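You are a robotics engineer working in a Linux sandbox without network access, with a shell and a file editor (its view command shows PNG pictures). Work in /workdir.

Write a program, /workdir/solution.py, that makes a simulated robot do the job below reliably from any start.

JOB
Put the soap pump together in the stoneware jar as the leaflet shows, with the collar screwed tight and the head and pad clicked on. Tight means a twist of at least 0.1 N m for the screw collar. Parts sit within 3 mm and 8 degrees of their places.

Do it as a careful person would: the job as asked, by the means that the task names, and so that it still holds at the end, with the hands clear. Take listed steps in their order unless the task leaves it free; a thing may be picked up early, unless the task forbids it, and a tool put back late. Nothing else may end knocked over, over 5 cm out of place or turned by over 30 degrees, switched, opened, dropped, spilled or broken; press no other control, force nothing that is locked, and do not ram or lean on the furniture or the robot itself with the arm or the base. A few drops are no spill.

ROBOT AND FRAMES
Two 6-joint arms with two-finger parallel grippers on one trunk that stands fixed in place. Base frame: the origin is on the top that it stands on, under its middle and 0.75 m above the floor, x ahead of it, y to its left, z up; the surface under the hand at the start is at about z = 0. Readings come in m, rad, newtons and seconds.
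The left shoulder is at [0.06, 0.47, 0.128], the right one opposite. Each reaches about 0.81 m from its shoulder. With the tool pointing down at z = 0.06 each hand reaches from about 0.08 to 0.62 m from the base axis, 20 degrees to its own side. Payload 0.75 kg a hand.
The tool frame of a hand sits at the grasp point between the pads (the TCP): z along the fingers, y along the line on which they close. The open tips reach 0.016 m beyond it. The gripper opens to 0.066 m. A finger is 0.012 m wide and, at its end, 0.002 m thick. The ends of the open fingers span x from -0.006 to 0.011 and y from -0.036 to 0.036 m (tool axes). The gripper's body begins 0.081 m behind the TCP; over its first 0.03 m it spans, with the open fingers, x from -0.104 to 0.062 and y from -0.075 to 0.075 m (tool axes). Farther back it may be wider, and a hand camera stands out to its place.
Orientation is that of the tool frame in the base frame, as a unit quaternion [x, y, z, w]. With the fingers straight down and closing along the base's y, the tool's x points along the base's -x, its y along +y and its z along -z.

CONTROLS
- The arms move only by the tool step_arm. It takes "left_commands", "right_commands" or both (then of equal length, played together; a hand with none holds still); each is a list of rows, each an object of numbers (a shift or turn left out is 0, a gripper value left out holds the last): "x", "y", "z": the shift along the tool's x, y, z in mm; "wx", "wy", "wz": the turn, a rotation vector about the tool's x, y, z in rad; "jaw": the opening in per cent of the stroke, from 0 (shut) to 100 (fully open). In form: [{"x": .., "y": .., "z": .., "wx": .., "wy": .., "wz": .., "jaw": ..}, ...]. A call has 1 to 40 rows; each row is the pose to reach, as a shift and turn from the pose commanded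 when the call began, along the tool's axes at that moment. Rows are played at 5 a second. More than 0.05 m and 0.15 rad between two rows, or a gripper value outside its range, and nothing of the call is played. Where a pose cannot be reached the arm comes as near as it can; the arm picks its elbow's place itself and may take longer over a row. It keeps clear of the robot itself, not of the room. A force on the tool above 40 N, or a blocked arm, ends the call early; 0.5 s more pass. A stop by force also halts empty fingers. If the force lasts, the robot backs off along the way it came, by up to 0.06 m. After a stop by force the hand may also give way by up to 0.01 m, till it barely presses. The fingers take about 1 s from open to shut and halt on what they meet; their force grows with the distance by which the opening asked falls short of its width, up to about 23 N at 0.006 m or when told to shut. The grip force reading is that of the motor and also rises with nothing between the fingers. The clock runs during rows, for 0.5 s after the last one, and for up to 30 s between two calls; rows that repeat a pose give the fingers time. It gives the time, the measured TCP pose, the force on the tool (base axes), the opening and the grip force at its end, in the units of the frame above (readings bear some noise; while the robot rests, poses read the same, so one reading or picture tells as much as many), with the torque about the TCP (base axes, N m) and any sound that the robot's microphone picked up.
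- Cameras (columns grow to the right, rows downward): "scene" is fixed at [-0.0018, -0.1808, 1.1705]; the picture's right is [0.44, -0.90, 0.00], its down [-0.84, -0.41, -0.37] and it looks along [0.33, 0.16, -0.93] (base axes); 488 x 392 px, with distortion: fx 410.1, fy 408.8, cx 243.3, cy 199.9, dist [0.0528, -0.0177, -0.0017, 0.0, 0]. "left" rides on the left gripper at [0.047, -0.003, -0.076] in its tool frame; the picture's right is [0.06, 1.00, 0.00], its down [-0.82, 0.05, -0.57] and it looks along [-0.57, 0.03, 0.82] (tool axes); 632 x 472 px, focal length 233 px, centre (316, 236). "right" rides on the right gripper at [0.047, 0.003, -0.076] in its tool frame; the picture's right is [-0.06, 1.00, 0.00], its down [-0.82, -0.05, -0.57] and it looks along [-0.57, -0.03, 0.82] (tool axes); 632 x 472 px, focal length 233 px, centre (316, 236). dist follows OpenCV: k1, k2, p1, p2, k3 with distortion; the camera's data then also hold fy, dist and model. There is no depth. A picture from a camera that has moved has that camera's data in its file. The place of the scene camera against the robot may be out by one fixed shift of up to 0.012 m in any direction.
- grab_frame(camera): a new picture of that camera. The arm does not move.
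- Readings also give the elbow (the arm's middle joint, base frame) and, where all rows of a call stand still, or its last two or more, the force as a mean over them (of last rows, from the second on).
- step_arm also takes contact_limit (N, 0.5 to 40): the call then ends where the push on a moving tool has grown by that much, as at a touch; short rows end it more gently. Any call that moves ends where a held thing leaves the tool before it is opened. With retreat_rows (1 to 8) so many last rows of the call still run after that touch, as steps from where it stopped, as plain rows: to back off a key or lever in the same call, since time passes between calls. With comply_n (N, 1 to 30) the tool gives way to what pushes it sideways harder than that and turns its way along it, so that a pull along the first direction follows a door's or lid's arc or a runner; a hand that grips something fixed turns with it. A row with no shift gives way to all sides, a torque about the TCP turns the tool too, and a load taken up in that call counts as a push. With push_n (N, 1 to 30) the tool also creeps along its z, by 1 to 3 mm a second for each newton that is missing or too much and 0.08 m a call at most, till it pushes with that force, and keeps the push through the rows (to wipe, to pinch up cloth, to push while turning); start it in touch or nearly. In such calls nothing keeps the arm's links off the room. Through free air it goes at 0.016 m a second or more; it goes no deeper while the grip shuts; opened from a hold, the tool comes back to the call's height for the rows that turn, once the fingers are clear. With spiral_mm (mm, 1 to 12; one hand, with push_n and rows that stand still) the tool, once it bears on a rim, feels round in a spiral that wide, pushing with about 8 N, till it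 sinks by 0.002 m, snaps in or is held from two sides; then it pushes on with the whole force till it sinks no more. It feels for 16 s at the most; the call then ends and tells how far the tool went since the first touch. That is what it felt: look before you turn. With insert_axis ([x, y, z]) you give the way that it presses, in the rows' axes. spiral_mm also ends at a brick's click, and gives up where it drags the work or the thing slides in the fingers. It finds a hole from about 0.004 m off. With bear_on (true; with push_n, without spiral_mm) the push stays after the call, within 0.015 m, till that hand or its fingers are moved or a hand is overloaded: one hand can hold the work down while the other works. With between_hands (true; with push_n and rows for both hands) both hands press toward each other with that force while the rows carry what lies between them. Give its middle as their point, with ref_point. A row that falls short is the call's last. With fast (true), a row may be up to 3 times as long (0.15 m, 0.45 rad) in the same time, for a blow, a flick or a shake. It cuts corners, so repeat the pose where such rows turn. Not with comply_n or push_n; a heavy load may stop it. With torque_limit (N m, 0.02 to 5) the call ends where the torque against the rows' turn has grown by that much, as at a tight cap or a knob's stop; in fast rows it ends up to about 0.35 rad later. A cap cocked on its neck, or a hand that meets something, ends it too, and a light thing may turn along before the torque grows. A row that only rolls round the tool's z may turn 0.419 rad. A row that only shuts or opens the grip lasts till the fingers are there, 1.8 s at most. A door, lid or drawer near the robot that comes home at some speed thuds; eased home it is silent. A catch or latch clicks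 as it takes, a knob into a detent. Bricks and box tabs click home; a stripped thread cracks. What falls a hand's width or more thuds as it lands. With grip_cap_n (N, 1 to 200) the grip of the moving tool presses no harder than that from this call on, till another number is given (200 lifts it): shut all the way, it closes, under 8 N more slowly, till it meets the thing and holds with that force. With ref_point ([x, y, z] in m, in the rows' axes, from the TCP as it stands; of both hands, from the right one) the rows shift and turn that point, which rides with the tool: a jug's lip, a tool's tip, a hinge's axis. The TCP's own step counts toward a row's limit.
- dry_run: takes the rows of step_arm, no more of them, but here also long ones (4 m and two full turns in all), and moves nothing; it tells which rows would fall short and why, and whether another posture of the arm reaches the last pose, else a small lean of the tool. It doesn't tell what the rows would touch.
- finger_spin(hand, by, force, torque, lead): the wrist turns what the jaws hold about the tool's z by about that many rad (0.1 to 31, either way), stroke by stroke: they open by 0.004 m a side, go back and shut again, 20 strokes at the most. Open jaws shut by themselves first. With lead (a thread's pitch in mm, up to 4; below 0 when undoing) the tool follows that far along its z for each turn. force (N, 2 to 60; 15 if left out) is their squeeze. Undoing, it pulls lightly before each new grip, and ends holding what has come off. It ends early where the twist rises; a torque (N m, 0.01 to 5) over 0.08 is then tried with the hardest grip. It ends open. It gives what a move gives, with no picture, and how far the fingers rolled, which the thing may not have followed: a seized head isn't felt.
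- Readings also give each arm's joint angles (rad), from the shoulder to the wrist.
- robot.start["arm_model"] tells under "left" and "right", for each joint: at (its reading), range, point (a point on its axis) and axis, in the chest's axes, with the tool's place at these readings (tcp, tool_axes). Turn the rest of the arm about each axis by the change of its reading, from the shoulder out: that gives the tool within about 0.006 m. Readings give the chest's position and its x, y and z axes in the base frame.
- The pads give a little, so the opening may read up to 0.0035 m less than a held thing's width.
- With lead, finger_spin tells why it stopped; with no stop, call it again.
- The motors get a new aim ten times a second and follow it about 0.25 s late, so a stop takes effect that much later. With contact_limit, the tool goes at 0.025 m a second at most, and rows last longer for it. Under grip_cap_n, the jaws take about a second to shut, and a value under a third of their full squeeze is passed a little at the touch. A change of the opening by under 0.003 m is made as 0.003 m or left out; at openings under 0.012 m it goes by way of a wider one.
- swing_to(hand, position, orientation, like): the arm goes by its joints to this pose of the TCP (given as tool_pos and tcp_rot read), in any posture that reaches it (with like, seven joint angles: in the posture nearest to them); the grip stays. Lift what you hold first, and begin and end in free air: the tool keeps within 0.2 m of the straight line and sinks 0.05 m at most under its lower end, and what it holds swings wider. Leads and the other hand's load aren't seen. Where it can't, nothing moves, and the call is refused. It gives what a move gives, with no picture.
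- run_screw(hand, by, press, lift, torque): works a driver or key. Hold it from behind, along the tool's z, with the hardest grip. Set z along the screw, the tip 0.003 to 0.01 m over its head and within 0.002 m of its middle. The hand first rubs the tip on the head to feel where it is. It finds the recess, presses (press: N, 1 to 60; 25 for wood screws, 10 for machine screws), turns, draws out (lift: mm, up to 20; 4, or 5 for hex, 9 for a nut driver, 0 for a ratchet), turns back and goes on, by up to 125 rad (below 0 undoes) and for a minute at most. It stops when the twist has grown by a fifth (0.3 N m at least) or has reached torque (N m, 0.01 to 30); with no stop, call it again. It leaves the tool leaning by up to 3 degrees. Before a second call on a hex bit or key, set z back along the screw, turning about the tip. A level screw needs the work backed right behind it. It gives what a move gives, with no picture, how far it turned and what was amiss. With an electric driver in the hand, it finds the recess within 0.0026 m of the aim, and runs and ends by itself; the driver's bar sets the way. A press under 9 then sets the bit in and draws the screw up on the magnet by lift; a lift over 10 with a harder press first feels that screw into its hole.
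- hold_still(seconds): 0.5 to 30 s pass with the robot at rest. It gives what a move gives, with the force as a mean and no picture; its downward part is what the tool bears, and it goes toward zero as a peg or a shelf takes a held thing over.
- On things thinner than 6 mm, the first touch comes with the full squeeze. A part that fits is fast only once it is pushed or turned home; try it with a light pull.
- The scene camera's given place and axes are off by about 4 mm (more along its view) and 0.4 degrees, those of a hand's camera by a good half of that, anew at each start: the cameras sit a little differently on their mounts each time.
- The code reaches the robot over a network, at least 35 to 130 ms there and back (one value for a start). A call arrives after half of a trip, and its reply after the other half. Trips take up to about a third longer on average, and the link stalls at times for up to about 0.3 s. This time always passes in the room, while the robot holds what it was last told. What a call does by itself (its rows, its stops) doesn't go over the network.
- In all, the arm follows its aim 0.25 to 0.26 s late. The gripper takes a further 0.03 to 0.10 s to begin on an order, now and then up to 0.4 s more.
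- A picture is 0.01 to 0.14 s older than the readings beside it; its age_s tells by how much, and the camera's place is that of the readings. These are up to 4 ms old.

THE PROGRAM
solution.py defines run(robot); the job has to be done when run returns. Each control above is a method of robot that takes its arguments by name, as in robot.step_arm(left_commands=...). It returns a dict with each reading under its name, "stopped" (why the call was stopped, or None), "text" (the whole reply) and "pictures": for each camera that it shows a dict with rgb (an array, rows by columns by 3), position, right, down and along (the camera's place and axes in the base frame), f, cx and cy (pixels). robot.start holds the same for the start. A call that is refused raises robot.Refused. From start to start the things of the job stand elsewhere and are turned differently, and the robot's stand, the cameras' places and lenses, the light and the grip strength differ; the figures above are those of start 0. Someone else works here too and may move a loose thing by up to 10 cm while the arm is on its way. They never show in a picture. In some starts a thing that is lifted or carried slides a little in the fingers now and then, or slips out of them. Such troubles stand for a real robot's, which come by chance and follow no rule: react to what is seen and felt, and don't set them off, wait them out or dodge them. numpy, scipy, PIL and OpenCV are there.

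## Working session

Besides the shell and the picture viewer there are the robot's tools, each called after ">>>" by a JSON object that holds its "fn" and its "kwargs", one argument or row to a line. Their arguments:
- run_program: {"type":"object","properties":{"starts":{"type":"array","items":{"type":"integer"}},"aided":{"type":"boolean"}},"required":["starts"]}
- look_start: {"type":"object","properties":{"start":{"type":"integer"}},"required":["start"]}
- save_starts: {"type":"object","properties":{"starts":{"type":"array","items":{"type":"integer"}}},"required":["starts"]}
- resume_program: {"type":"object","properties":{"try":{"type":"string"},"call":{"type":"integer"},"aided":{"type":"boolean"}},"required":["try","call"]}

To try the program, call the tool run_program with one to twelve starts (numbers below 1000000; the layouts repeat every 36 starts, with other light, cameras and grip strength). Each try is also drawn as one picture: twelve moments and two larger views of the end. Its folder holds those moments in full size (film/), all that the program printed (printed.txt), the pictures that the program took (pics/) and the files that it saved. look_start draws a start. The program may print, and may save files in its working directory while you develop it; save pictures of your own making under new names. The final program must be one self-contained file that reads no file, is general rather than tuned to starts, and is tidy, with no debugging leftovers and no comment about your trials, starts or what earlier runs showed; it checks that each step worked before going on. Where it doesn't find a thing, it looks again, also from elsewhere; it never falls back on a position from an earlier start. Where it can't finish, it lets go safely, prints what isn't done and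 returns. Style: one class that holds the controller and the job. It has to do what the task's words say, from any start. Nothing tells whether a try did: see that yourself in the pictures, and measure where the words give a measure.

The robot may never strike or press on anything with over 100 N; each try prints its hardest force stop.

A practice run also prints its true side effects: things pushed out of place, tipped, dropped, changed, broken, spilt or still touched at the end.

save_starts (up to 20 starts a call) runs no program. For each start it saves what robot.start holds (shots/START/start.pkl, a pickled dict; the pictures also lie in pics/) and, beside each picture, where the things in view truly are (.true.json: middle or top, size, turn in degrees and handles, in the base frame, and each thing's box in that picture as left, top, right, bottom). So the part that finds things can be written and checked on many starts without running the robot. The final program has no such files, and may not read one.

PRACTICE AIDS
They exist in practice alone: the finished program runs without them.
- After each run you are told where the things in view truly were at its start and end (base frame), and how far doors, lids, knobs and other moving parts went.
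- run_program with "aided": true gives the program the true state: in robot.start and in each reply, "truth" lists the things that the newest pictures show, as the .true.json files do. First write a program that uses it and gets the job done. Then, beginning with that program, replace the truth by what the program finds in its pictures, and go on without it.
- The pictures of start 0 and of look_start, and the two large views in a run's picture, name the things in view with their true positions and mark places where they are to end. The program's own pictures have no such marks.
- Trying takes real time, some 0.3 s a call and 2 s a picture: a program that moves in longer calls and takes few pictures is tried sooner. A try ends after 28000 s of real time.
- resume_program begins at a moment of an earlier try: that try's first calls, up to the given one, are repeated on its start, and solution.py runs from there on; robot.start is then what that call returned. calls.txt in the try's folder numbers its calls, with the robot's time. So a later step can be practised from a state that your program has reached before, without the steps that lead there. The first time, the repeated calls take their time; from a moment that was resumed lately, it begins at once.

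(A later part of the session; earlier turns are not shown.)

```bash
cd /workdir; mkdir -p tools view; cat > tools/tab.py <<'E'
import json,glob,collections,pickle
T=collections.defaultdict(dict)
for s in range(40):
    for c in ['scene','left','right']:
        try: d=json.load(open(f'shots/{s}/pics/000_{c}.true.json'))
        except Exception as e: continue
        for t in d['things']:
            T[t['name']][s]=t
for n in T:
    print('==',n)
    if any(k in n for k in ['spray','bottle']): 
        print(len(T[n])); continue
    for s,t in T[n].items():
        print(s,t.get('centre'),t.get('size'),t.get('yaw'),t.get('tilt'),t.get('foot_top_z'))
E
python3 tools/tab.py | awk 'length<200' | head -480
```

```text
== neck seal
0 [0.265, 0.325, 0.013] [0.037, 0.037, 0.012] -90.0 0 [0.007, 0.019]
1 [0.265, 0.325, 0.013] [0.037, 0.037, 0.012] -90.0 0 [0.007, 0.019]
2 [0.265, 0.325, 0.013] [0.037, 0.037, 0.012] -90.0 0 [0.007, 0.019]
3 [0.215, 0.375, 0.013] [0.037, 0.037, 0.012] -90.0 0 [0.007, 0.019]
4 [0.265, 0.325, 0.013] [0.037, 0.037, 0.012] -90.0 0 [0.007, 0.019]
5 [0.215, 0.375, 0.013] [0.037, 0.037, 0.012] -90.0 0 [0.007, 0.019]
6 [0.215, 0.325, 0.013] [0.037, 0.037, 0.012] -90.0 0 [0.007, 0.019]
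7 [0.265, 0.325, 0.013] [0.037, 0.037, 0.012] -90.0 0 [0.007, 0.019]
8 [0.265, 0.325, 0.013] [0.037, 0.037, 0.012] -90.0 0 [0.007, 0.019]
9 [0.265, 0.325, 0.013] [0.037, 0.037, 0.012] -90.0 0 [0.007, 0.019]
10 [0.265, 0.325, 0.013] [0.037, 0.037, 0.012] -90.0 0 [0.007, 0.019]
11 [0.265, 0.325, 0.013] [0.037, 0.037, 0.012] -90.0 0 [0.007, 0.019]
12 [0.265, 0.325, 0.013] [0.037, 0.037, 0.012] -90.0 0 [0.007, 0.019]
13 [0.265, 0.325, 0.013] [0.037, 0.037, 0.012] -90.0 0 [0.007, 0.019]
14 [0.215, 0.375, 0.013] [0.037, 0.037, 0.012] -90.0 0 [0.007, 0.019]
15 [0.215, 0.325, 0.013] [0.037, 0.037, 0.012] -90.0 0 [0.007, 0.019]
16 [0.265, 0.325, 0.013] [0.037, 0.037, 0.012] -90.0 0 [0.007, 0.019]
17 [0.265, 0.325, 0.013] [0.037, 0.037, 0.012] -90.0 0 [0.007, 0.019]
18 [0.265, 0.325, 0.013] [0.037, 0.037, 0.012] -90.0 0 [0.007, 0.019]
19 [0.215, 0.325, 0.013] [0.037, 0.037, 0.012] -90.0 0 [0.007, 0.019]
20 [0.265, 0.325, 0.013] [0.037, 0.037, 0.012] -90.0 0 [0.007, 0.019]
21 [0.215, 0.325, 0.013] [0.037, 0.037, 0.012] -90.0 0 [0.007, 0.019]
22 [0.265, 0.325, 0.013] [0.037, 0.037, 0.012] -90.0 0 [0.007, 0.019]
23 [0.265, 0.325, 0.013] [0.037, 0.037, 0.012] -90.0 0 [0.007, 0.019]
24 [0.265, 0.325, 0.013] [0.037, 0.037, 0.012] -90.0 0 [0.007, 0.019]
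25 [0.265, 0.325, 0.013] [0.037, 0.037, 0.012] -90.0 0 [0.007, 0.019]
26 [0.265, 0.325, 0.013] [0.037, 0.037, 0.012] -90.0 0 [0.007, 0.019]
27 [0.265, 0.325, 0.013] [0.037, 0.037, 0.012] -90.0 0 [0.007, 0.019]
28 [0.215, 0.375, 0.013] [0.037, 0.037, 0.012] -90.0 0 [0.007, 0.019]
29 [0.215, 0.325, 0.013] [0.037, 0.037, 0.012] -90.0 0 [0.007, 0.019]
30 [0.265, 0.325, 0.013] [0.037, 0.037, 0.012] -90.0 0 [0.007, 0.019]
31 [0.265, 0.325, 0.013] [0.037, 0.037, 0.012] -90.0 0 [0.007, 0.019]
32 [0.265, 0.325, 0.013] [0.037, 0.037, 0.012] -90.0 0 [0.007, 0.019]
33 [0.265, 0.325, 0.013] [0.037, 0.037, 0.012] -90.0 0 [0.007, 0.019]
34 [0.265, 0.325, 0.013] [0.037, 0.037, 0.012] -90.0 0 [0.007, 0.019]
35 [0.265, 0.325, 0.013] [0.037, 0.037, 0.012] -90.0 0 [0.007, 0.019]
36 [0.265, 0.325, 0.013] [0.037, 0.037, 0.012] -90.0 0 [0.007, 0.019]
37 [0.265, 0.325, 0.013] [0.037, 0.037, 0.012] -90.0 0 [0.007, 0.019]
38 [0.265, 0.325, 0.013] [0.037, 0.037, 0.012] -90.0 0 [0.007, 0.019]
39 [0.215, 0.375, 0.013] [0.037, 0.037, 0.012] -90.0 0 [0.007, 0.019]
== pump barrel
0 [0.435, 0.33, 0.039] [0.036, 0.036, 0.064] -90.0 0 [0.007, 0.071]
1 [0.435, 0.33, 0.039] [0.036, 0.036, 0.064] -90.0 0 [0.007, 0.071]
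2 [0.435, 0.33, 0.039] [0.036, 0.036, 0.064] -90.0 0 [0.007, 0.071]
3 [0.385, 0.38, 0.039] [0.036, 0.036, 0.064] -90.0 0 [0.007, 0.071]
4 [0.435, 0.33, 0.039] [0.036, 0.036, 0.064] -90.0 0 [0.007, 0.071]
5 [0.385, 0.38, 0.039] [0.036, 0.036, 0.064] -90.0 0 [0.007, 0.071]
6 [0.385, 0.33, 0.039] [0.036, 0.036, 0.064] -90.0 0 [0.007, 0.071]
7 [0.435, 0.33, 0.039] [0.036, 0.036, 0.064] -90.0 0 [0.007, 0.071]
8 [0.435, 0.33, 0.039] [0.036, 0.036, 0.064] -90.0 0 [0.007, 0.071]
9 [0.435, 0.33, 0.039] [0.036, 0.036, 0.064] -90.0 0 [0.007, 0.071]
10 [0.435, 0.33, 0.039] [0.036, 0.036, 0.064] -90.0 0 [0.007, 0.071]
11 [0.435, 0.33, 0.039] [0.036, 0.036, 0.064] -90.0 0 [0.007, 0.071]
12 [0.435, 0.33, 0.039] [0.036, 0.036, 0.064] -90.0 0 [0.007, 0.071]
13 [0.435, 0.33, 0.039] [0.036, 0.036, 0.064] -90.0 0 [0.007, 0.071]
14 [0.385, 0.38, 0.039] [0.036, 0.036, 0.064] -90.0 0 [0.007, 0.071]
15 [0.385, 0.33, 0.039] [0.036, 0.036, 0.064] -90.0 0 [0.007, 0.071]
16 [0.435, 0.33, 0.039] [0.036, 0.036, 0.064] -90.0 0 [0.007, 0.071]
17 [0.435, 0.33, 0.039] [0.036, 0.036, 0.064] -90.0 0 [0.007, 0.071]
18 [0.435, 0.33, 0.039] [0.036, 0.036, 0.064] -90.0 0 [0.007, 0.071]
19 [0.385, 0.33, 0.039] [0.036, 0.036, 0.064] -90.0 0 [0.007, 0.071]
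20 [0.435, 0.33, 0.039] [0.036, 0.036, 0.064] -90.0 0 [0.007, 0.071]
21 [0.385, 0.33, 0.039] [0.036, 0.036, 0.064] -90.0 0 [0.007, 0.071]
22 [0.435, 0.33, 0.039] [0.036, 0.036, 0.064] -90.0 0 [0.007, 0.071]
23 [0.435, 0.33, 0.039] [0.036, 0.036, 0.064] -90.0 0 [0.007, 0.071]
24 [0.435, 0.33, 0.039] [0.036, 0.036, 0.064] -90.0 0 [0.007, 0.071]
25 [0.435, 0.33, 0.039] [0.036, 0.036, 0.064] -90.0 0 [0.007, 0.071]
26 [0.435, 0.33, 0.039] [0.036, 0.036, 0.064] -90.0 0 [0.007, 0.071]
27 [0.435, 0.33, 0.039] [0.036, 0.036, 0.064] -90.0 0 [0.007, 0.071]
28 [0.385, 0.38, 0.039] [0.036, 0.036, 0.064] -90.0 0 [0.007, 0.071]
29 [0.385, 0.33, 0.039] [0.036, 0.036, 0.064] -90.0 0 [0.007, 0.071]
30 [0.435, 0.33, 0.039] [0.036, 0.036, 0.064] -90.0 0 [0.007, 0.071]
31 [0.435, 0.33, 0.039] [0.036, 0.036, 0.064] -90.0 0 [0.007, 0.071]
32 [0.435, 0.33, 0.039] [0.036, 0.036, 0.064] -90.0 0 [0.007, 0.071]
33 [0.435, 0.33, 0.039] [0.036, 0.036, 0.064] -90.0 0 [0.007, 0.071]
34 [0.435, 0.33, 0.039] [0.036, 0.036, 0.064] -90.0 0 [0.007, 0.071]
35 [0.435, 0.33, 0.039] [0.036, 0.036, 0.064] -90.0 0 [0.007, 0.071]
36 [0.435, 0.33, 0.039] [0.036, 0.036, 0.064] -90.0 0 [0.007, 0.071]
37 [0.435, 0.33, 0.039] [0.036, 0.036, 0.064] -90.0 0 [0.007, 0.071]
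38 [0.435, 0.33, 0.039] [0.036, 0.036, 0.064] -90.0 0 [0.007, 0.071]
39 [0.385, 0.38, 0.039] [0.036, 0.036, 0.064] -90.0 0 [0.007, 0.071]
== dip tube
0 [0.435, 0.27, 0.04] [0.019, 0.019, 0.066] -90.0 0 [0.007, 0.073]
1 [0.435, 0.27, 0.04] [0.019, 0.019, 0.066] -90.0 0 [0.007, 0.073]
2 [0.435, 0.27, 0.04] [0.019, 0.019, 0.066] -90.0 0 [0.007, 0.073]
3 [0.385, 0.32, 0.04] [0.019, 0.019, 0.066] -90.0 0 [0.007, 0.073]
4 [0.435, 0.27, 0.04] [0.019, 0.019, 0.066] -90.0 0 [0.007, 0.073]
5 [0.385, 0.32, 0.04] [0.019, 0.019, 0.066] -90.0 0 [0.007, 0.073]
6 [0.385, 0.27, 0.04] [0.019, 0.019, 0.066] -90.0 0 [0.007, 0.073]
7 [0.435, 0.27, 0.04] [0.019, 0.019, 0.066] -90.0 0 [0.007, 0.073]
8 [0.435, 0.27, 0.04] [0.019, 0.019, 0.066] -90.0 0 [0.007, 0.073]
9 [0.435, 0.27, 0.04] [0.019, 0.019, 0.066] -90.0 0 [0.007, 0.073]
10 [0.435, 0.27, 0.04] [0.019, 0.019, 0.066] -90.0 0 [0.007, 0.073]
11 [0.435, 0.27, 0.04] [0.019, 0.019, 0.066] -90.0 0 [0.007, 0.073]
12 [0.435, 0.27, 0.04] [0.019, 0.019, 0.066] -90.0 0 [0.007, 0.073]
13 [0.435, 0.27, 0.04] [0.019, 0.019, 0.066] -90.0 0 [0.007, 0.073]
14 [0.385, 0.32, 0.04] [0.019, 0.019, 0.066] -90.0 0 [0.007, 0.073]
15 [0.385, 0.27, 0.04] [0.019, 0.019, 0.066] -90.0 0 [0.007, 0.073]
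16 [0.435, 0.27, 0.04] [0.019, 0.019, 0.066] -90.0 0 [0.007, 0.073]
17 [0.435, 0.27, 0.04] [0.019, 0.019, 0.066] -90.0 0 [0.007, 0.073]
18 [0.435, 0.27, 0.04] [0.019, 0.019, 0.066] -90.0 0 [0.007, 0.073]
19 [0.385, 0.27, 0.04] [0.019, 0.019, 0.066] -90.0 0 [0.007, 0.073]
20 [0.435, 0.27, 0.04] [0.019, 0.019, 0.066] -90.0 0 [0.007, 0.073]
21 [0.385, 0.27, 0.04] [0.019, 0.019, 0.066] -90.0 0 [0.007, 0.073]
22 [0.435, 0.27, 0.04] [0.019, 0.019, 0.066] -90.0 0 [0.007, 0.073]
23 [0.435, 0.27, 0.04] [0.019, 0.019, 0.066] -90.0 0 [0.007, 0.073]
24 [0.435, 0.27, 0.04] [0.019, 0.019, 0.066] -90.0 0 [0.007, 0.073]
25 [0.435, 0.27, 0.04] [0.019, 0.019, 0.066] -90.0 0 [0.007, 0.073]
26 [0.435, 0.27, 0.04] [0.019, 0.019, 0.066] -90.0 0 [0.007, 0.073]
27 [0.435, 0.27, 0.04] [0.019, 0.019, 0.066] -90.0 0 [0.007, 0.073]
28 [0.385, 0.32, 0.04] [0.019, 0.019, 0.066] -90.0 0 [0.007, 0.073]
29 [0.385, 0.27, 0.04] [0.019, 0.019, 0.066] -90.0 0 [0.007, 0.073]
30 [0.435, 0.27, 0.04] [0.019, 0.019, 0.066] -90.0 0 [0.007, 0.073]
31 [0.435, 0.27, 0.04] [0.019, 0.019, 0.066] -90.0 0 [0.007, 0.073]
32 [0.435, 0.27, 0.04] [0.019, 0.019, 0.066] -90.0 0 [0.007, 0.073]
33 [0.435, 0.27, 0.04] [0.019, 0.019, 0.066] -90.0 0 [0.007, 0.073]
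34 [0.435, 0.27, 0.04] [0.019, 0.019, 0.066] -90.0 0 [0.007, 0.073]
35 [0.435, 0.27, 0.04] [0.019, 0.019, 0.066] -90.0 0 [0.007, 0.073]
36 [0.435, 0.27, 0.04] [0.019, 0.019, 0.066] -90.0 0 [0.007, 0.073]
37 [0.435, 0.27, 0.04] [0.019, 0.019, 0.066] -90.0 0 [0.007, 0.073]
38 [0.435, 0.27, 0.04] [0.019, 0.019, 0.066] -90.0 0 [0.007, 0.073]
39 [0.385, 0.32, 0.04] [0.019, 0.019, 0.066] -90.0 0 [0.007, 0.073]
== valve ball
0 [0.305, 0.206, 0.014] [0.014, 0.014, 0.014] 45.0 0 [0.007, 0.021]
1 [0.287, 0.206, 0.014] [0.014, 0.014, 0.014] 138.0 0 [0.007, 0.021]
2 [0.302, 0.202, 0.014] [0.014, 0.014, 0.014] 105.0 0 [0.007, 0.021]
3 [0.216, 0.268, 0.014] [0.014, 0.014, 0.014] -112.0 0 [0.007, 0.021]
4 [0.212, 0.237, 0.007] [0.014, 0.014, 0.014] 124.0 0 [0.0, 0.014]
5 [0.245, 0.157, 0.014] [0.014, 0.014, 0.014] -84.0 0 [0.007, 0.021]
6 [0.236, 0.204, 0.014] [0.014, 0.014, 0.014] -164.0 0 [0.007, 0.021]
7 [0.234, 0.143, 0.014] [0.014, 0.014, 0.014] -48.0 0 [0.007, 0.021]
8 [0.227, 0.119, 0.014] [0.014, 0.014, 0.014] 165.0 0 [0.007, 0.021]
9 [0.276, 0.25, 0.014] [0.014, 0.014, 0.014] -3.0 0 [0.007, 0.021]
10 [0.306, 0.231, 0.014] [0.014, 0.014, 0.014] 156.0 0 [0.007, 0.021]
11 [0.307, 0.245, 0.014] [0.014, 0.014, 0.014] -61.0 0 [0.007, 0.021]
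12 [0.303, 0.235, 0.014] [0.014, 0.014, 0.014] 108.0 0 [0.007, 0.021]
13 [0.268, 0.221, 0.014] [0.014, 0.014, 0.014] -161.0 0 [0.007, 0.021]
14 [0.165, 0.157, 0.007] [0.014, 0.014, 0.014] -124.0 0 [0.0, 0.014]
15 [0.255, 0.112, 0.014] [0.014, 0.014, 0.014] -73.0 0 [0.007, 0.021]
16 [0.232, 0.127, 0.014] [0.014, 0.014, 0.014] 85.0 0 [0.007, 0.021]
17 [0.21, 0.239, 0.007] [0.014, 0.014, 0.014] -118.0 0 [0.0, 0.014]
18 [0.228, 0.172, 0.014] [0.014, 0.014, 0.014] -88.0 0 [0.007, 0.021]
19 [0.119, 0.236, 0.007] [0.014, 0.014, 0.014] -87.0 66 [-0.003, 0.017]
20 [0.216, 0.115, 0.007] [0.014, 0.014, 0.014] -17.0 0 [0.0, 0.014]
23 [0.254, 0.098, 0.014] [0.014, 0.014, 0.014] -123.0 0 [0.007, 0.021]
24 [0.291, 0.172, 0.014] [0.014, 0.014, 0.014] 126.0 0 [0.007, 0.021]
25 [0.249, 0.217, 0.014] [0.014, 0.014, 0.014] -80.0 0 [0.007, 0.021]
26 [0.169, 0.211, 0.007] [0.014, 0.014, 0.014] -119.0 66 [-0.005, 0.019]
27 [0.254, 0.206, 0.014] [0.014, 0.014, 0.014] 59.0 0 [0.007, 0.021]
28 [0.253, 0.147, 0.014] [0.014, 0.014, 0.014] 35.0 0 [0.007, 0.021]
29 [0.224, 0.174, 0.014] [0.014, 0.014, 0.014] 157.0 0 [0.007, 0.021]
30 [0.226, 0.098, 0.014] [0.014, 0.014, 0.014] 52.0 0 [0.007, 0.021]
31 [0.234, 0.148, 0.014] [0.014, 0.014, 0.014] -163.0 0 [0.007, 0.021]
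32 [0.271, 0.204, 0.014] [0.014, 0.014, 0.014] -145.0 0 [0.007, 0.021]
33 [0.26, 0.12, 0.018] [0.014, 0.014, 0.014] -90.0 0 [0.011, 0.025]
34 [0.228, 0.197, 0.014] [0.014, 0.014, 0.014] 25.0 0 [0.007, 0.021]
35 [0.299, 0.134, 0.014] [0.014, 0.014, 0.014] 180.0 127 [0.003, 0.025]
36 [0.305, 0.206, 0.014] [0.014, 0.014, 0.014] 45.0 0 [0.007, 0.021]
37 [0.287, 0.206, 0.014] [0.014, 0.014, 0.014] 138.0 0 [0.007, 0.021]
38 [0.302, 0.202, 0.014] [0.014, 0.014, 0.014] 105.0 0 [0.007, 0.021]
39 [0.216, 0.268, 0.014] [0.014, 0.014, 0.014] -112.0 0 [0.007, 0.021]
== pump spring
0 [0.486, 0.224, 0.021] [0.019, 0.019, 0.028] 169.0 0 [0.007, 0.035]
1 [0.371, -0.016, 0.021] [0.019, 0.019, 0.028] 158.0 0 [0.007, 0.035]
2 [0.33, 0.089, 0.021] [0.019, 0.019, 0.028] -152.0 0 [0.007, 0.035]
3 [0.413, 0.259, 0.021] [0.019, 0.019, 0.028] -121.0 0 [0.007, 0.035]
4 [0.208, 0.015, 0.009] [0.019, 0.019, 0.028] -92.0 90 [-0.002, 0.021]
5 [0.425, 0.034, 0.021] [0.019, 0.019, 0.028] -122.0 0 [0.007, 0.035]
6 [0.434, 0.095, 0.021] [0.019, 0.019, 0.028] -13.0 0 [0.007, 0.035]
7 [0.515, 0.204, 0.009] [0.019, 0.019, 0.028] 92.0 90 [-0.002, 0.021]
8 [0.213, -0.006, 0.014] [0.019, 0.019, 0.028] -151.0 0 [0.0, 0.028]
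9 [0.391, 0.304, 0.021] [0.019, 0.019, 0.028] -119.0 0 [0.007, 0.035]
10 [0.213, 0.064, 0.014] [0.019, 0.019, 0.028] 162.0 0 [0.0, 0.028]
11 [0.494, 0.018, 0.021] [0.019, 0.019, 0.028] -34.0 0 [0.007, 0.035]
12 [0.2, 0.045, 0.01] [0.019, 0.019, 0.028] 90.0 90 [-0.004, 0.023]
13 [0.519, 0.153, 0.009] [0.019, 0.019, 0.028] 102.0 90 [-0.002, 0.021]
14 [0.353, 0.013, 0.014] [0.019, 0.019, 0.028] 102.0 0 [0.0, 0.028]
15 [0.153, 0.308, 0.009] [0.019, 0.019, 0.028] -92.0 90 [-0.002, 0.021]
16 [0.484, 0.174, 0.021] [0.019, 0.019, 0.028] 119.0 0 [0.007, 0.035]
17 [0.489, 0.025, 0.021] [0.019, 0.019, 0.028] 60.0 0 [0.007, 0.035]
18 [0.489, 0.092, 0.021] [0.019, 0.019, 0.028] 148.0 0 [0.007, 0.035]
19 [0.408, -0.005, 0.021] [0.019, 0.019, 0.028] -63.0 0 [0.007, 0.035]
20 [0.387, 0.296, 0.021] [0.019, 0.019, 0.028] -169.0 0 [0.007, 0.035]
21 [0.16, -0.026, 0.009] [0.019, 0.019, 0.028] 114.0 90 [-0.002, 0.021]
22 [0.451, 0.069, 0.021] [0.019, 0.019, 0.028] 86.0 0 [0.007, 0.035]
23 [0.196, 0.031, 0.009] [0.019, 0.019, 0.028] -85.0 90 [-0.004, 0.023]
24 [0.413, 0.018, 0.021] [0.019, 0.019, 0.028] -44.0 0 [0.007, 0.035]
25 [0.302, 0.068, 0.021] [0.019, 0.019, 0.028] -13.0 0 [0.007, 0.035]
26 [0.483, 0.124, 0.021] [0.019, 0.019, 0.028] 98.0 0 [0.007, 0.035]
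27 [0.455, 0.077, 0.021] [0.019, 0.019, 0.028] 147.0 0 [0.007, 0.035]
28 [0.305, 0.312, 0.021] [0.019, 0.019, 0.028] -11.0 0 [0.007, 0.035]
29 [0.466, 0.076, 0.009] [0.019, 0.019, 0.028] 85.0 90 [-0.002, 0.021]
30 [0.475, 0.012, 0.021] [0.019, 0.019, 0.028] 27.0 0 [0.007, 0.035]
31 [0.248, 0.278, 0.021] [0.019, 0.019, 0.028] 81.0 0 [0.007, 0.035]
32 [0.444, -0.017, 0.021] [0.019, 0.019, 0.028] -39.0 0 [0.007, 0.035]
33 [0.507, 0.022, 0.014] [0.019, 0.019, 0.028] 40.0 0 [0.0, 0.028]
34 [0.492, 0.07, 0.021] [0.019, 0.019, 0.028] -170.0 0 [0.007, 0.035]
35 [0.249, 0.085, 0.021] [0.019, 0.019, 0.028] -124.0 0 [0.007, 0.035]
36 [0.486, 0.224, 0.021] [0.019, 0.019, 0.028] 169.0 0 [0.007, 0.035]
37 [0.371, -0.016, 0.021] [0.019, 0.019, 0.028] 158.0 0 [0.007, 0.035]
38 [0.33, 0.089, 0.021] [0.019, 0.019, 0.028] -152.0 0 [0.007, 0.035]
39 [0.413, 0.259, 0.021] [0.019, 0.019, 0.028] -121.0 0 [0.007, 0.035]
== piston
0 [0.265, 0.005, 0.038] [0.02, 0.02, 0.062] -90.0 0 [0.007, 0.069]
1 [0.265, 0.005, 0.038] [0.02, 0.02, 0.062] -90.0 0 [0.007, 0.069]
2 [0.265, 0.005, 0.038] [0.02, 0.02, 0.062] -90.0 0 [0.007, 0.069]
3 [0.215, 0.055, 0.038] [0.02, 0.02, 0.062] -90.0 0 [0.007, 0.069]
4 [0.265, 0.005, 0.038] [0.02, 0.02, 0.062] -90.0 0 [0.007, 0.069]
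5 [0.215, 0.055, 0.038] [0.02, 0.02, 0.062] -90.0 0 [0.007, 0.069]
6 [0.215, 0.005, 0.038] [0.02, 0.02, 0.062] -90.0 0 [0.007, 0.069]
7 [0.265, 0.005, 0.038] [0.02, 0.02, 0.062] -90.0 0 [0.007, 0.069]
8 [0.265, 0.005, 0.038] [0.02, 0.02, 0.062] -90.0 0 [0.007, 0.069]
9 [0.265, 0.005, 0.038] [0.02, 0.02, 0.062] -90.0 0 [0.007, 0.069]
10 [0.265, 0.005, 0.038] [0.02, 0.02, 0.062] -90.0 0 [0.007, 0.069]
11 [0.265, 0.005, 0.038] [0.02, 0.02, 0.062] -90.0 0 [0.007, 0.069]
12 [0.265, 0.005, 0.038] [0.02, 0.02, 0.062] -90.0 0 [0.007, 0.069]
13 [0.265, 0.005, 0.038] [0.02, 0.02, 0.062] -90.0 0 [0.007, 0.069]
14 [0.215, 0.055, 0.038] [0.02, 0.02, 0.062] -90.0 0 [0.007, 0.069]
15 [0.215, 0.005, 0.038] [0.02, 0.02, 0.062] -90.0 0 [0.007, 0.069]
16 [0.265, 0.005, 0.038] [0.02, 0.02, 0.062] -90.0 0 [0.007, 0.069]
17 [0.265, 0.005, 0.038] [0.02, 0.02, 0.062] -90.0 0 [0.007, 0.069]
18 [0.265, 0.005, 0.038] [0.02, 0.02, 0.062] -90.0 0 [0.007, 0.069]
< truncated lines 224-237 >
...5, 0.038] [0.02, 0.02, 0.062] -90.0 0 [0.007, 0.069]
33 [0.265, 0.005, 0.038] [0.02, 0.02, 0.062] -90.0 0 [0.007, 0.069]
34 [0.265, 0.005, 0.038] [0.02, 0.02, 0.062] -90.0 0 [0.007, 0.069]
35 [0.265, 0.005, 0.038] [0.02, 0.02, 0.062] -90.0 0 [0.007, 0.069]
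36 [0.265, 0.005, 0.038] [0.02, 0.02, 0.062] -90.0 0 [0.007, 0.069]
37 [0.265, 0.005, 0.038] [0.02, 0.02, 0.062] -90.0 0 [0.007, 0.069]
38 [0.265, 0.005, 0.038] [0.02, 0.02, 0.062] -90.0 0 [0.007, 0.069]
39 [0.215, 0.055, 0.038] [0.02, 0.02, 0.062] -90.0 0 [0.007, 0.069]
== guide ring
0 [0.286, 0.131, 0.017] [0.032, 0.032, 0.019] -117.0 0 [0.007, 0.026]
1 [0.239, 0.224, 0.017] [0.032, 0.032, 0.019] 100.0 0 [0.007, 0.026]
2 [0.265, 0.255, 0.017] [0.032, 0.032, 0.019] -90.0 0 [0.007, 0.026]
3 [0.162, 0.307, 0.01] [0.032, 0.032, 0.019] 2.0 5 [-0.001, 0.021]
4 [0.265, 0.255, 0.017] [0.032, 0.032, 0.019] -90.0 0 [0.007, 0.026]
5 [0.177, 0.173, 0.017] [0.032, 0.032, 0.019] -56.0 0 [0.007, 0.026]
6 [0.157, 0.19, 0.01] [0.032, 0.032, 0.019] -55.0 0 [0.0, 0.019]
7 [0.28, 0.166, 0.017] [0.032, 0.032, 0.019] -91.0 0 [0.007, 0.026]
8 [0.282, 0.265, 0.017] [0.032, 0.032, 0.019] -46.0 1 [0.007, 0.027]
9 [0.212, 0.253, 0.01] [0.032, 0.032, 0.019] 28.0 5 [-0.001, 0.022]
10 [0.265, 0.255, 0.017] [0.032, 0.032, 0.019] -90.0 0 [0.007, 0.026]
11 [0.231, 0.189, 0.017] [0.032, 0.032, 0.019] 121.0 0 [0.007, 0.026]
12 [0.228, 0.264, 0.017] [0.032, 0.032, 0.019] 92.0 0 [0.007, 0.026]
13 [0.282, 0.261, 0.017] [0.032, 0.032, 0.019] -77.0 3 [0.007, 0.027]
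14 [0.248, 0.308, 0.017] [0.032, 0.032, 0.019] -100.0 0 [0.007, 0.026]
15 [0.158, 0.256, 0.01] [0.032, 0.032, 0.019] -73.0 0 [0.0, 0.019]
16 [0.214, 0.191, 0.01] [0.032, 0.032, 0.019] 134.0 6 [-0.001, 0.022]
17 [0.27, 0.279, 0.017] [0.032, 0.032, 0.019] 161.0 0 [0.007, 0.026]
18 [0.245, 0.227, 0.017] [0.032, 0.032, 0.019] -73.0 0 [0.007, 0.026]
19 [0.24, 0.262, 0.017] [0.032, 0.032, 0.019] -85.0 0 [0.007, 0.026]
20 [0.311, 0.255, 0.017] [0.032, 0.032, 0.019] 114.0 0 [0.007, 0.026]
21 [0.194, 0.194, 0.017] [0.032, 0.032, 0.019] -88.0 2 [0.006, 0.027]
22 [0.234, 0.24, 0.017] [0.032, 0.032, 0.019] 78.0 0 [0.007, 0.026]
23 [0.284, 0.254, 0.017] [0.032, 0.032, 0.019] -86.0 2 [0.007, 0.027]
24 [0.217, 0.238, 0.013] [0.032, 0.032, 0.019] 78.0 37 [-0.006, 0.032]
25 [0.298, 0.24, 0.017] [0.032, 0.032, 0.019] 8.0 0 [0.007, 0.026]
26 [0.228, 0.146, 0.017] [0.032, 0.032, 0.019] 15.0 0 [0.007, 0.026]
27 [0.211, 0.237, 0.01] [0.032, 0.032, 0.019] -96.0 5 [-0.001, 0.021]
28 [0.167, 0.182, 0.013] [0.032, 0.032, 0.019] -13.0 36 [-0.006, 0.032]
29 [0.164, 0.11, 0.01] [0.032, 0.032, 0.019] 20.0 6 [-0.001, 0.022]
30 [0.273, 0.14, 0.017] [0.032, 0.032, 0.019] -155.0 2 [0.006, 0.027]
31 [0.319, 0.259, 0.017] [0.032, 0.032, 0.019] -111.0 0 [0.007, 0.026]
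32 [0.3, 0.265, 0.017] [0.032, 0.032, 0.019] 65.0 0 [0.007, 0.026]
33 [0.242, 0.169, 0.017] [0.032, 0.032, 0.019] -124.0 0 [0.007, 0.026]
34 [0.279, 0.118, 0.017] [0.032, 0.032, 0.019] -172.0 3 [0.006, 0.028]
35 [0.315, 0.265, 0.017] [0.032, 0.032, 0.019] -70.0 0 [0.007, 0.026]
36 [0.286, 0.131, 0.017] [0.032, 0.032, 0.019] -117.0 0 [0.007, 0.026]
37 [0.239, 0.224, 0.017] [0.032, 0.032, 0.019] 100.0 0 [0.007, 0.026]
38 [0.265, 0.255, 0.017] [0.032, 0.032, 0.019] -90.0 0 [0.007, 0.026]
39 [0.162, 0.307, 0.01] [0.032, 0.032, 0.019] 2.0 5 [-0.001, 0.021]
== lock sleeve
0 [0.23, 0.135, 0.014] [0.022, 0.033, 0.014] -88.0 0 [0.007, 0.021]
1 [0.229, 0.161, 0.014] [0.022, 0.033, 0.014] -47.0 0 [0.007, 0.021]
2 [0.229, 0.178, 0.014] [0.022, 0.033, 0.014] 165.0 0 [0.007, 0.021]
3 [0.17, 0.201, 0.012] [0.022, 0.033, 0.014] 141.0 26 [-0.002, 0.027]
4 [0.21, 0.138, 0.007] [0.022, 0.033, 0.014] -50.0 0 [0.0, 0.014]
5 [0.241, 0.207, 0.014] [0.022, 0.033, 0.014] 146.0 0 [0.007, 0.021]
6 [0.164, 0.255, 0.01] [0.022, 0.033, 0.014] 89.0 11 [0.0, 0.02]
7 [0.23, 0.192, 0.014] [0.022, 0.033, 0.014] 104.0 0 [0.007, 0.021]
8 [0.218, 0.249, 0.012] [0.022, 0.033, 0.014] 37.0 22 [-0.002, 0.025]
9 [0.274, 0.152, 0.014] [0.022, 0.033, 0.014] -108.0 0 [0.007, 0.021]
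10 [0.279, 0.14, 0.014] [0.022, 0.033, 0.014] 176.0 0 [0.007, 0.021]
11 [0.291, 0.19, 0.014] [0.022, 0.033, 0.014] -54.0 0 [0.007, 0.021]
12 [0.285, 0.169, 0.014] [0.022, 0.033, 0.014] -73.0 0 [0.007, 0.021]
13 [0.226, 0.217, 0.014] [0.022, 0.033, 0.014] -107.0 0 [0.007, 0.021]
14 [0.168, 0.29, 0.011] [0.022, 0.033, 0.014] -4.0 33 [-0.003, 0.025]
15 [0.21, 0.254, 0.014] [0.022, 0.033, 0.014] -66.0 0 [0.007, 0.021]
16 [0.273, 0.21, 0.014] [0.022, 0.033, 0.014] -70.0 0 [0.007, 0.021]
17 [0.253, 0.169, 0.014] [0.022, 0.033, 0.014] -90.0 0 [0.007, 0.021]
18 [0.213, 0.095, 0.01] [0.022, 0.033, 0.014] -117.0 20 [-0.003, 0.024]
19 [0.218, 0.161, 0.014] [0.022, 0.033, 0.014] 134.0 0 [0.007, 0.021]
20 [0.217, 0.253, 0.01] [0.022, 0.033, 0.014] -37.0 32 [-0.005, 0.026]
21 [0.168, 0.14, 0.011] [0.022, 0.033, 0.014] -97.0 24 [-0.002, 0.025]
22 [0.275, 0.167, 0.014] [0.022, 0.033, 0.014] -65.0 0 [0.007, 0.021]
23 [0.209, 0.167, 0.009] [0.022, 0.033, 0.014] -127.0 20 [-0.004, 0.022]
24 [0.282, 0.215, 0.014] [0.022, 0.033, 0.014] -9.0 0 [0.007, 0.021]
25 [0.237, 0.17, 0.014] [0.022, 0.033, 0.014] 31.0 0 [0.007, 0.021]
26 [0.294, 0.165, 0.014] [0.022, 0.033, 0.014] 91.0 0 [0.007, 0.021]
27 [0.213, 0.132, 0.01] [0.022, 0.033, 0.014] 126.0 10 [0.0, 0.02]
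28 [0.163, 0.306, 0.01] [0.022, 0.033, 0.014] 69.0 11 [0.0, 0.02]
29 [0.172, 0.199, 0.013] [0.022, 0.033, 0.014] 79.0 25 [-0.001, 0.028]
30 [0.302, 0.261, 0.014] [0.022, 0.033, 0.014] 81.0 0 [0.007, 0.021]
31 [0.229, 0.213, 0.014] [0.022, 0.033, 0.014] -163.0 0 [0.007, 0.021]
32 [0.22, 0.1, 0.012] [0.022, 0.033, 0.014] 50.0 24 [-0.002, 0.027]
33 [0.212, 0.248, 0.009] [0.022, 0.033, 0.014] -35.0 23 [-0.004, 0.023]
34 [0.22, 0.111, 0.012] [0.022, 0.033, 0.014] 15.0 30 [-0.001, 0.025]
35 [0.216, 0.194, 0.011] [0.022, 0.033, 0.014] 179.0 24 [0.0, 0.022]
36 [0.23, 0.135, 0.014] [0.022, 0.033, 0.014] -88.0 0 [0.007, 0.021]
37 [0.229, 0.161, 0.014] [0.022, 0.033, 0.014] -47.0 0 [0.007, 0.021]
38 [0.229, 0.178, 0.014] [0.022, 0.033, 0.014] 165.0 0 [0.007, 0.021]
39 [0.17, 0.201, 0.012] [0.022, 0.033, 0.014] 141.0 26 [-0.002, 0.027]
== screw collar
0 [0.21, -0.033, 0.017] [0.045, 0.045, 0.027] -24.0 10 [-0.001, 0.036]
1 [0.316, 0.064, 0.021] [0.045, 0.045, 0.027] -107.0 0 [0.007, 0.034]
2 [0.493, 0.158, 0.021] [0.045, 0.045, 0.027] -41.0 0 [0.007, 0.034]
3 [0.268, 0.028, 0.021] [0.045, 0.045, 0.027] 153.0 0 [0.007, 0.034]
4 [0.504, 0.074, 0.019] [0.045, 0.045, 0.027] 68.0 14 [-0.002, 0.039]
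5 [0.28, 0.049, 0.021] [0.045, 0.045, 0.027] -95.0 0 [0.007, 0.034]
6 [0.411, 0.01, 0.021] [0.045, 0.045, 0.027] 152.0 0 [0.007, 0.034]
7 [0.491, 0.106, 0.021] [0.045, 0.045, 0.027] -66.0 0 [0.007, 0.034]
8 [0.331, 0.068, 0.021] [0.045, 0.045, 0.027] -146.0 0 [0.007, 0.034]
9 [0.337, 0.045, 0.021] [0.045, 0.045, 0.027] 28.0 0 [0.007, 0.034]
10 [0.509, 0.002, 0.018] [0.045, 0.045, 0.027] 104.0 12 [-0.001, 0.037]
11 [0.397, -0.037, 0.018] [0.045, 0.045, 0.027] 25.0 13 [-0.002, 0.038]
12 [0.385, -0.021, 0.021] [0.045, 0.045, 0.027] -14.0 0 [0.007, 0.034]
13 [0.448, 0.039, 0.021] [0.045, 0.045, 0.027] -4.0 0 [0.007, 0.034]
14 [0.27, 0.127, 0.021] [0.045, 0.045, 0.027] -99.0 0 [0.007, 0.034]
15 [0.161, -0.015, 0.018] [0.045, 0.045, 0.027] -1.0 11 [-0.001, 0.036]
16 [0.342, 0.064, 0.021] [0.045, 0.045, 0.027] 16.0 0 [0.007, 0.034]
17 [0.406, -0.006, 0.021] [0.045, 0.045, 0.027] -164.0 0 [0.007, 0.034]
18 [0.347, 0.062, 0.021] [0.045, 0.045, 0.027] 89.0 0 [0.007, 0.034]
19 [0.295, 0.015, 0.021] [0.045, 0.045, 0.027] -90.0 0 [0.007, 0.034]
20 [0.387, -0.034, 0.019] [0.045, 0.045, 0.027] -142.0 14 [-0.002, 0.04]
21 [0.303, 0.04, 0.021] [0.045, 0.045, 0.027] 35.0 0 [0.007, 0.034]
22 [0.504, -0.003, 0.019] [0.045, 0.045, 0.027] -159.0 14 [-0.002, 0.039]
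23 [0.46, 0.022, 0.021] [0.045, 0.045, 0.027] -142.0 0 [0.007, 0.034]
24 [0.334, -0.015, 0.021] [0.045, 0.045, 0.027] -45.0 0 [0.007, 0.034]
25 [0.406, 0.004, 0.021] [0.045, 0.045, 0.027] -1.0 0 [0.007, 0.034]
26 [0.382, 0.078, 0.021] [0.045, 0.045, 0.027] -99.0 0 [0.007, 0.034]
27 [0.389, -0.024, 0.021] [0.045, 0.045, 0.027] -115.0 0 [0.007, 0.034]
28 [0.345, 0.088, 0.021] [0.045, 0.045, 0.027] 12.0 0 [0.007, 0.034]
29 [0.348, -0.036, 0.019] [0.045, 0.045, 0.027] 55.0 13 [-0.002, 0.039]
30 [0.505, 0.275, 0.019] [0.045, 0.045, 0.027] 38.0 14 [-0.002, 0.04]
31 [0.503, 0.056, 0.019] [0.045, 0.045, 0.027] 173.0 15 [-0.001, 0.039]
32 [0.21, -0.014, 0.018] [0.045, 0.045, 0.027] -114.0 11 [-0.002, 0.037]
33 [0.345, 0.015, 0.021] [0.045, 0.045, 0.027] -90.0 0 [0.007, 0.034]
34 [0.477, 0.172, 0.021] [0.045, 0.045, 0.027] 23.0 0 [0.007, 0.034]
35 [0.397, 0.014, 0.021] [0.045, 0.045, 0.027] 68.0 0 [0.007, 0.034]
36 [0.21, -0.033, 0.017] [0.045, 0.045, 0.027] -24.0 10 [-0.001, 0.036]
37 [0.316, 0.064, 0.021] [0.045, 0.045, 0.027] -107.0 0 [0.007, 0.034]
38 [0.493, 0.158, 0.021] [0.045, 0.045, 0.027] -41.0 0 [0.007, 0.034]
39 [0.268, 0.028, 0.021] [0.045, 0.045, 0.027] 153.0 0 [0.007, 0.034]
== spout head
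0 [0.504, -0.007, 0.013] [0.024, 0.062, 0.033] 45.0 90 [-0.008, 0.034]
1 [0.454, 0.069, 0.016] [0.024, 0.062, 0.033] 21.0 90 [-0.001, 0.033]
2 [0.403, 0.041, 0.016] [0.024, 0.062, 0.033] 8.0 90 [-0.001, 0.033]
3 [0.438, 0.135, 0.012] [0.024, 0.062, 0.033] 179.0 90 [-0.001, 0.024]
4 [0.512, 0.173, 0.01] [0.024, 0.062, 0.033] 19.0 110 [-0.014, 0.034]
5 [0.431, 0.26, 0.016] [0.024, 0.062, 0.033] -131.0 90 [-0.001, 0.033]
6 [0.455, 0.152, 0.012] [0.024, 0.062, 0.033] -115.0 90 [-0.001, 0.024]
7 [0.363, 0.052, 0.016] [0.024, 0.062, 0.033] -89.0 90 [-0.001, 0.033]
8 [0.416, 0.005, 0.016] [0.024, 0.062, 0.033] 59.0 90 [-0.001, 0.033]
9 [0.461, 0.011, 0.016] [0.024, 0.062, 0.033] -170.0 90 [-0.001, 0.033]
10 [0.483, 0.112, 0.015] [0.024, 0.062, 0.033] -43.0 90 [-0.003, 0.033]
11 [0.512, 0.227, 0.013] [0.024, 0.062, 0.033] 17.0 94 [-0.01, 0.035]
12 [0.519, 0.085, 0.009] [0.024, 0.062, 0.033] -64.0 90 [-0.008, 0.026]
13 [0.493, 0.298, 0.014] [0.024, 0.062, 0.033] -52.0 89 [-0.006, 0.034]
14 [0.439, 0.109, 0.012] [0.024, 0.062, 0.033] -178.0 90 [-0.001, 0.024]
15 [0.415, 0.045, 0.016] [0.024, 0.062, 0.033] 82.0 90 [-0.001, 0.033]
16 [0.379, -0.008, 0.015] [0.024, 0.062, 0.033] -56.0 90 [-0.003, 0.033]
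17 [0.517, 0.1, 0.012] [0.024, 0.062, 0.033] 5.0 74 [-0.011, 0.034]
18 [0.413, -0.006, 0.016] [0.024, 0.062, 0.033] -136.0 90 [-0.001, 0.033]
19 [0.293, 0.08, 0.016] [0.024, 0.062, 0.033] 20.0 90 [-0.001, 0.033]
20 [0.291, 0.066, 0.016] [0.024, 0.062, 0.033] 82.0 90 [-0.001, 0.033]
21 [0.384, 0.016, 0.019] [0.024, 0.062, 0.033] -54.0 90 [0.007, 0.032]
22 [0.492, 0.256, 0.013] [0.024, 0.062, 0.033] 62.0 89 [-0.008, 0.034]
23 [0.478, 0.158, 0.015] [0.024, 0.062, 0.033] -4.0 90 [-0.003, 0.033]
24 [0.5, 0.046, 0.014] [0.024, 0.062, 0.033] -28.0 70 [-0.007, 0.035]
25 [0.469, 0.073, 0.016] [0.024, 0.062, 0.033] 143.0 90 [-0.001, 0.033]
26 [0.408, -0.033, 0.013] [0.024, 0.062, 0.033] -108.0 89 [-0.008, 0.034]
27 [0.388, 0.07, 0.016] [0.024, 0.062, 0.033] -136.0 90 [-0.001, 0.033]
28 [0.443, 0.142, 0.013] [0.024, 0.062, 0.033] -28.0 89 [-0.008, 0.034]
29 [0.448, 0.258, 0.015] [0.024, 0.062, 0.033] -31.0 71 [-0.004, 0.034]
30 [0.292, 0.077, 0.016] [0.024, 0.062, 0.033] 78.0 90 [-0.001, 0.033]
31 [0.486, 0.264, 0.016] [0.024, 0.062, 0.033] 103.0 90 [-0.001, 0.033]
32 [0.367, 0.008, 0.016] [0.024, 0.062, 0.033] -46.0 90 [-0.001, 0.033]
33 [0.476, 0.093, 0.016] [0.024, 0.062, 0.033] 94.0 90 [-0.001, 0.033]
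34 [0.363, 0.039, 0.016] [0.024, 0.062, 0.033] 136.0 90 [-0.001, 0.033]
35 [0.497, 0.044, 0.013] [0.024, 0.062, 0.033] 62.0 89 [-0.008, 0.034]
36 [0.504, -0.007, 0.013] [0.024, 0.062, 0.033] 45.0 90 [-0.008, 0.034]
37 [0.454, 0.069, 0.016] [0.024, 0.062, 0.033] 21.0 90 [-0.001, 0.033]
38 [0.403, 0.041, 0.016] [0.024, 0.062, 0.033] 8.0 90 [-0.001, 0.033]
39 [0.438, 0.135, 0.012] [0.024, 0.062, 0.033] 179.0 90 [-0.001, 0.024]
== thumb pad
0 [0.34, 0.325, 0.013] [0.03, 0.03, 0.011] -90.0 0 [0.007, 0.018]
1 [0.34, 0.325, 0.013] [0.03, 0.03, 0.011] -90.0 0 [0.007, 0.018]
2 [0.34, 0.325, 0.013] [0.03, 0.03, 0.011] -90.0 0 [0.007, 0.018]
3 [0.29, 0.375, 0.013] [0.03, 0.03, 0.011] -90.0 0 [0.007, 0.018]
4 [0.34, 0.325, 0.013] [0.03, 0.03, 0.011] -90.0 0 [0.007, 0.018]
5 [0.29, 0.375, 0.013] [0.03, 0.03, 0.011] -90.0 0 [0.007, 0.018]
6 [0.29, 0.325, 0.013] [0.03, 0.03, 0.011] -90.0 0 [0.007, 0.018]
7 [0.34, 0.325, 0.013] [0.03, 0.03, 0.011] -90.0 0 [0.007, 0.018]
8 [0.34, 0.325, 0.013] [0.03, 0.03, 0.011] -90.0 0 [0.007, 0.018]
9 [0.34, 0.325, 0.013] [0.03, 0.03, 0.011] -90.0 0 [0.007, 0.018]
10 [0.34, 0.325, 0.013] [0.03, 0.03, 0.011] -90.0 0 [0.007, 0.018]
11 [0.34, 0.325, 0.013] [0.03, 0.03, 0.011] -90.0 0 [0.007, 0.018]
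12 [0.34, 0.325, 0.013] [0.03, 0.03, 0.011] -90.0 0 [0.007, 0.018]
13 [0.34, 0.325, 0.013] [0.03, 0.03, 0.011] -90.0 0 [0.007, 0.018]
14 [0.29, 0.375, 0.013] [0.03, 0.03, 0.011] -90.0 0 [0.007, 0.018]
15 [0.29, 0.325, 0.013] [0.03, 0.03, 0.011] -90.0 0 [0.007, 0.018]
16 [0.34, 0.325, 0.013] [0.03, 0.03, 0.011] -90.0 0 [0.007, 0.018]
17 [0.34, 0.325, 0.013] [0.03, 0.03, 0.011] -90.0 0 [0.007, 0.018]
18 [0.34, 0.325, 0.013] [0.03, 0.03, 0.011] -90.0 0 [0.007, 0.018]
19 [0.29, 0.325, 0.013] [0.03, 0.03, 0.011] -90.0 0 [0.007, 0.018]
20 [0.34, 0.325, 0.013] [0.03, 0.03, 0.011] -90.0 0 [0.007, 0.018]
21 [0.29, 0.325, 0.013] [0.03, 0.03, 0.011] -90.0 0 [0.007, 0.018]
22 [0.34, 0.325, 0.013] [0.03, 0.03, 0.011] -90.0 0 [0.007, 0.018]
23 [0.34, 0.325, 0.013] [0.03, 0.03, 0.011] -90.0 0 [0.007, 0.018]
24 [0.34, 0.325, 0.013] [0.03, 0.03, 0.011] -90.0 0 [0.007, 0.018]
25 [0.34, 0.325, 0.013] [0.03, 0.03, 0.011] -90.0 0 [0.007, 0.018]
26 [0.34, 0.325, 0.013] [0.03, 0.03, 0.011] -90.0 0 [0.007, 0.018]
27 [0.34, 0.325, 0.013] [0.03, 0.03, 0.011] -90.0 0 [0.007, 0.018]
28 [0.29, 0.375, 0.013] [0.03, 0.03, 0.011] -90.0 0 [0.007, 0.018]
29 [0.29, 0.325, 0.013] [0.03, 0.03, 0.011] -90.0 0 [0.007, 0.018]
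30 [0.34, 0.325, 0.013] [0.03, 0.03, 0.011] -90.0 0 [0.007, 0.018]
31 [0.34, 0.325, 0.013] [0.03, 0.03, 0.011] -90.0 0 [0.007, 0.018]
32 [0.34, 0.325, 0.013] [0.03, 0.03, 0.011] -90.0 0 [0.007, 0.018]
33 [0.34, 0.325, 0.013] [0.03, 0.03, 0.011] -90.0 0 [0.007, 0.018]
34 [0.34, 0.325, 0.013] [0.03, 0.03, 0.011] -90.0 0 [0.007, 0.018]
35 [0.34, 0.325, 0.013] [0.03, 0.03, 0.011] -90.0 0 [0.007, 0.018]
36 [0.34, 0.325, 0.013] [0.03, 0.03, 0.011] -90.0 0 [0.007, 0.018]
37 [0.34, 0.325, 0.013] [0.03, 0.03, 0.011] -90.0 0 [0.007, 0.018]
38 [0.34, 0.325, 0.013] [0.03, 0.03, 0.011] -90.0 0 [0.007, 0.018]
39 [0.29, 0.375, 0.013] [0.03, 0.03, 0.011] -90.0 0 [0.007, 0.018]
== bottle cap
19
== white spray button
35
== spray hood
35
== blue spray button
36
== spray top
29
== soap pump
3 [0.512, 0.501, 0.163] None None None None
19 [0.512, 0.451, 0.163] None None None None
21 [0.512, 0.451, 0.163] None None None None
28 [0.512, 0.501, 0.163] None None None None
== medium travel bottle
6
== pump swivel
19 [0.508, 0.451, 0.143] None None None None
== stoneware jar
39 [0.33, 0.22, 0.066] [0.104, 0.104, 0.118] -90.0 0 [0.007, 0.125]
```

```bash
cd /workdir; cat > tools/mont.py <<'E'
import pickle,cv2,numpy as np,sys
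def load(s): return pickle.load(open(f'shots/{s}/start.pkl','rb'))
ims=[load(s)['pictures']['scene']['rgb'] for s in [2,3,4,5,6,7]]
m=np.vstack([np.hstack(ims[:3]),np.hstack(ims[3:])])
cv2.imwrite('view/a.png',m[...,::-1])
im=load(0)['pictures']['left']['rgb']
cv2.imwrite('view/b.png',cv2.resize(im[0:240,0:380],None,fx=4,fy=4,interpolation=cv2.INTER_CUBIC)[...,::-1])
E
python3 tools/mont.py
```

```text
(no output)
```

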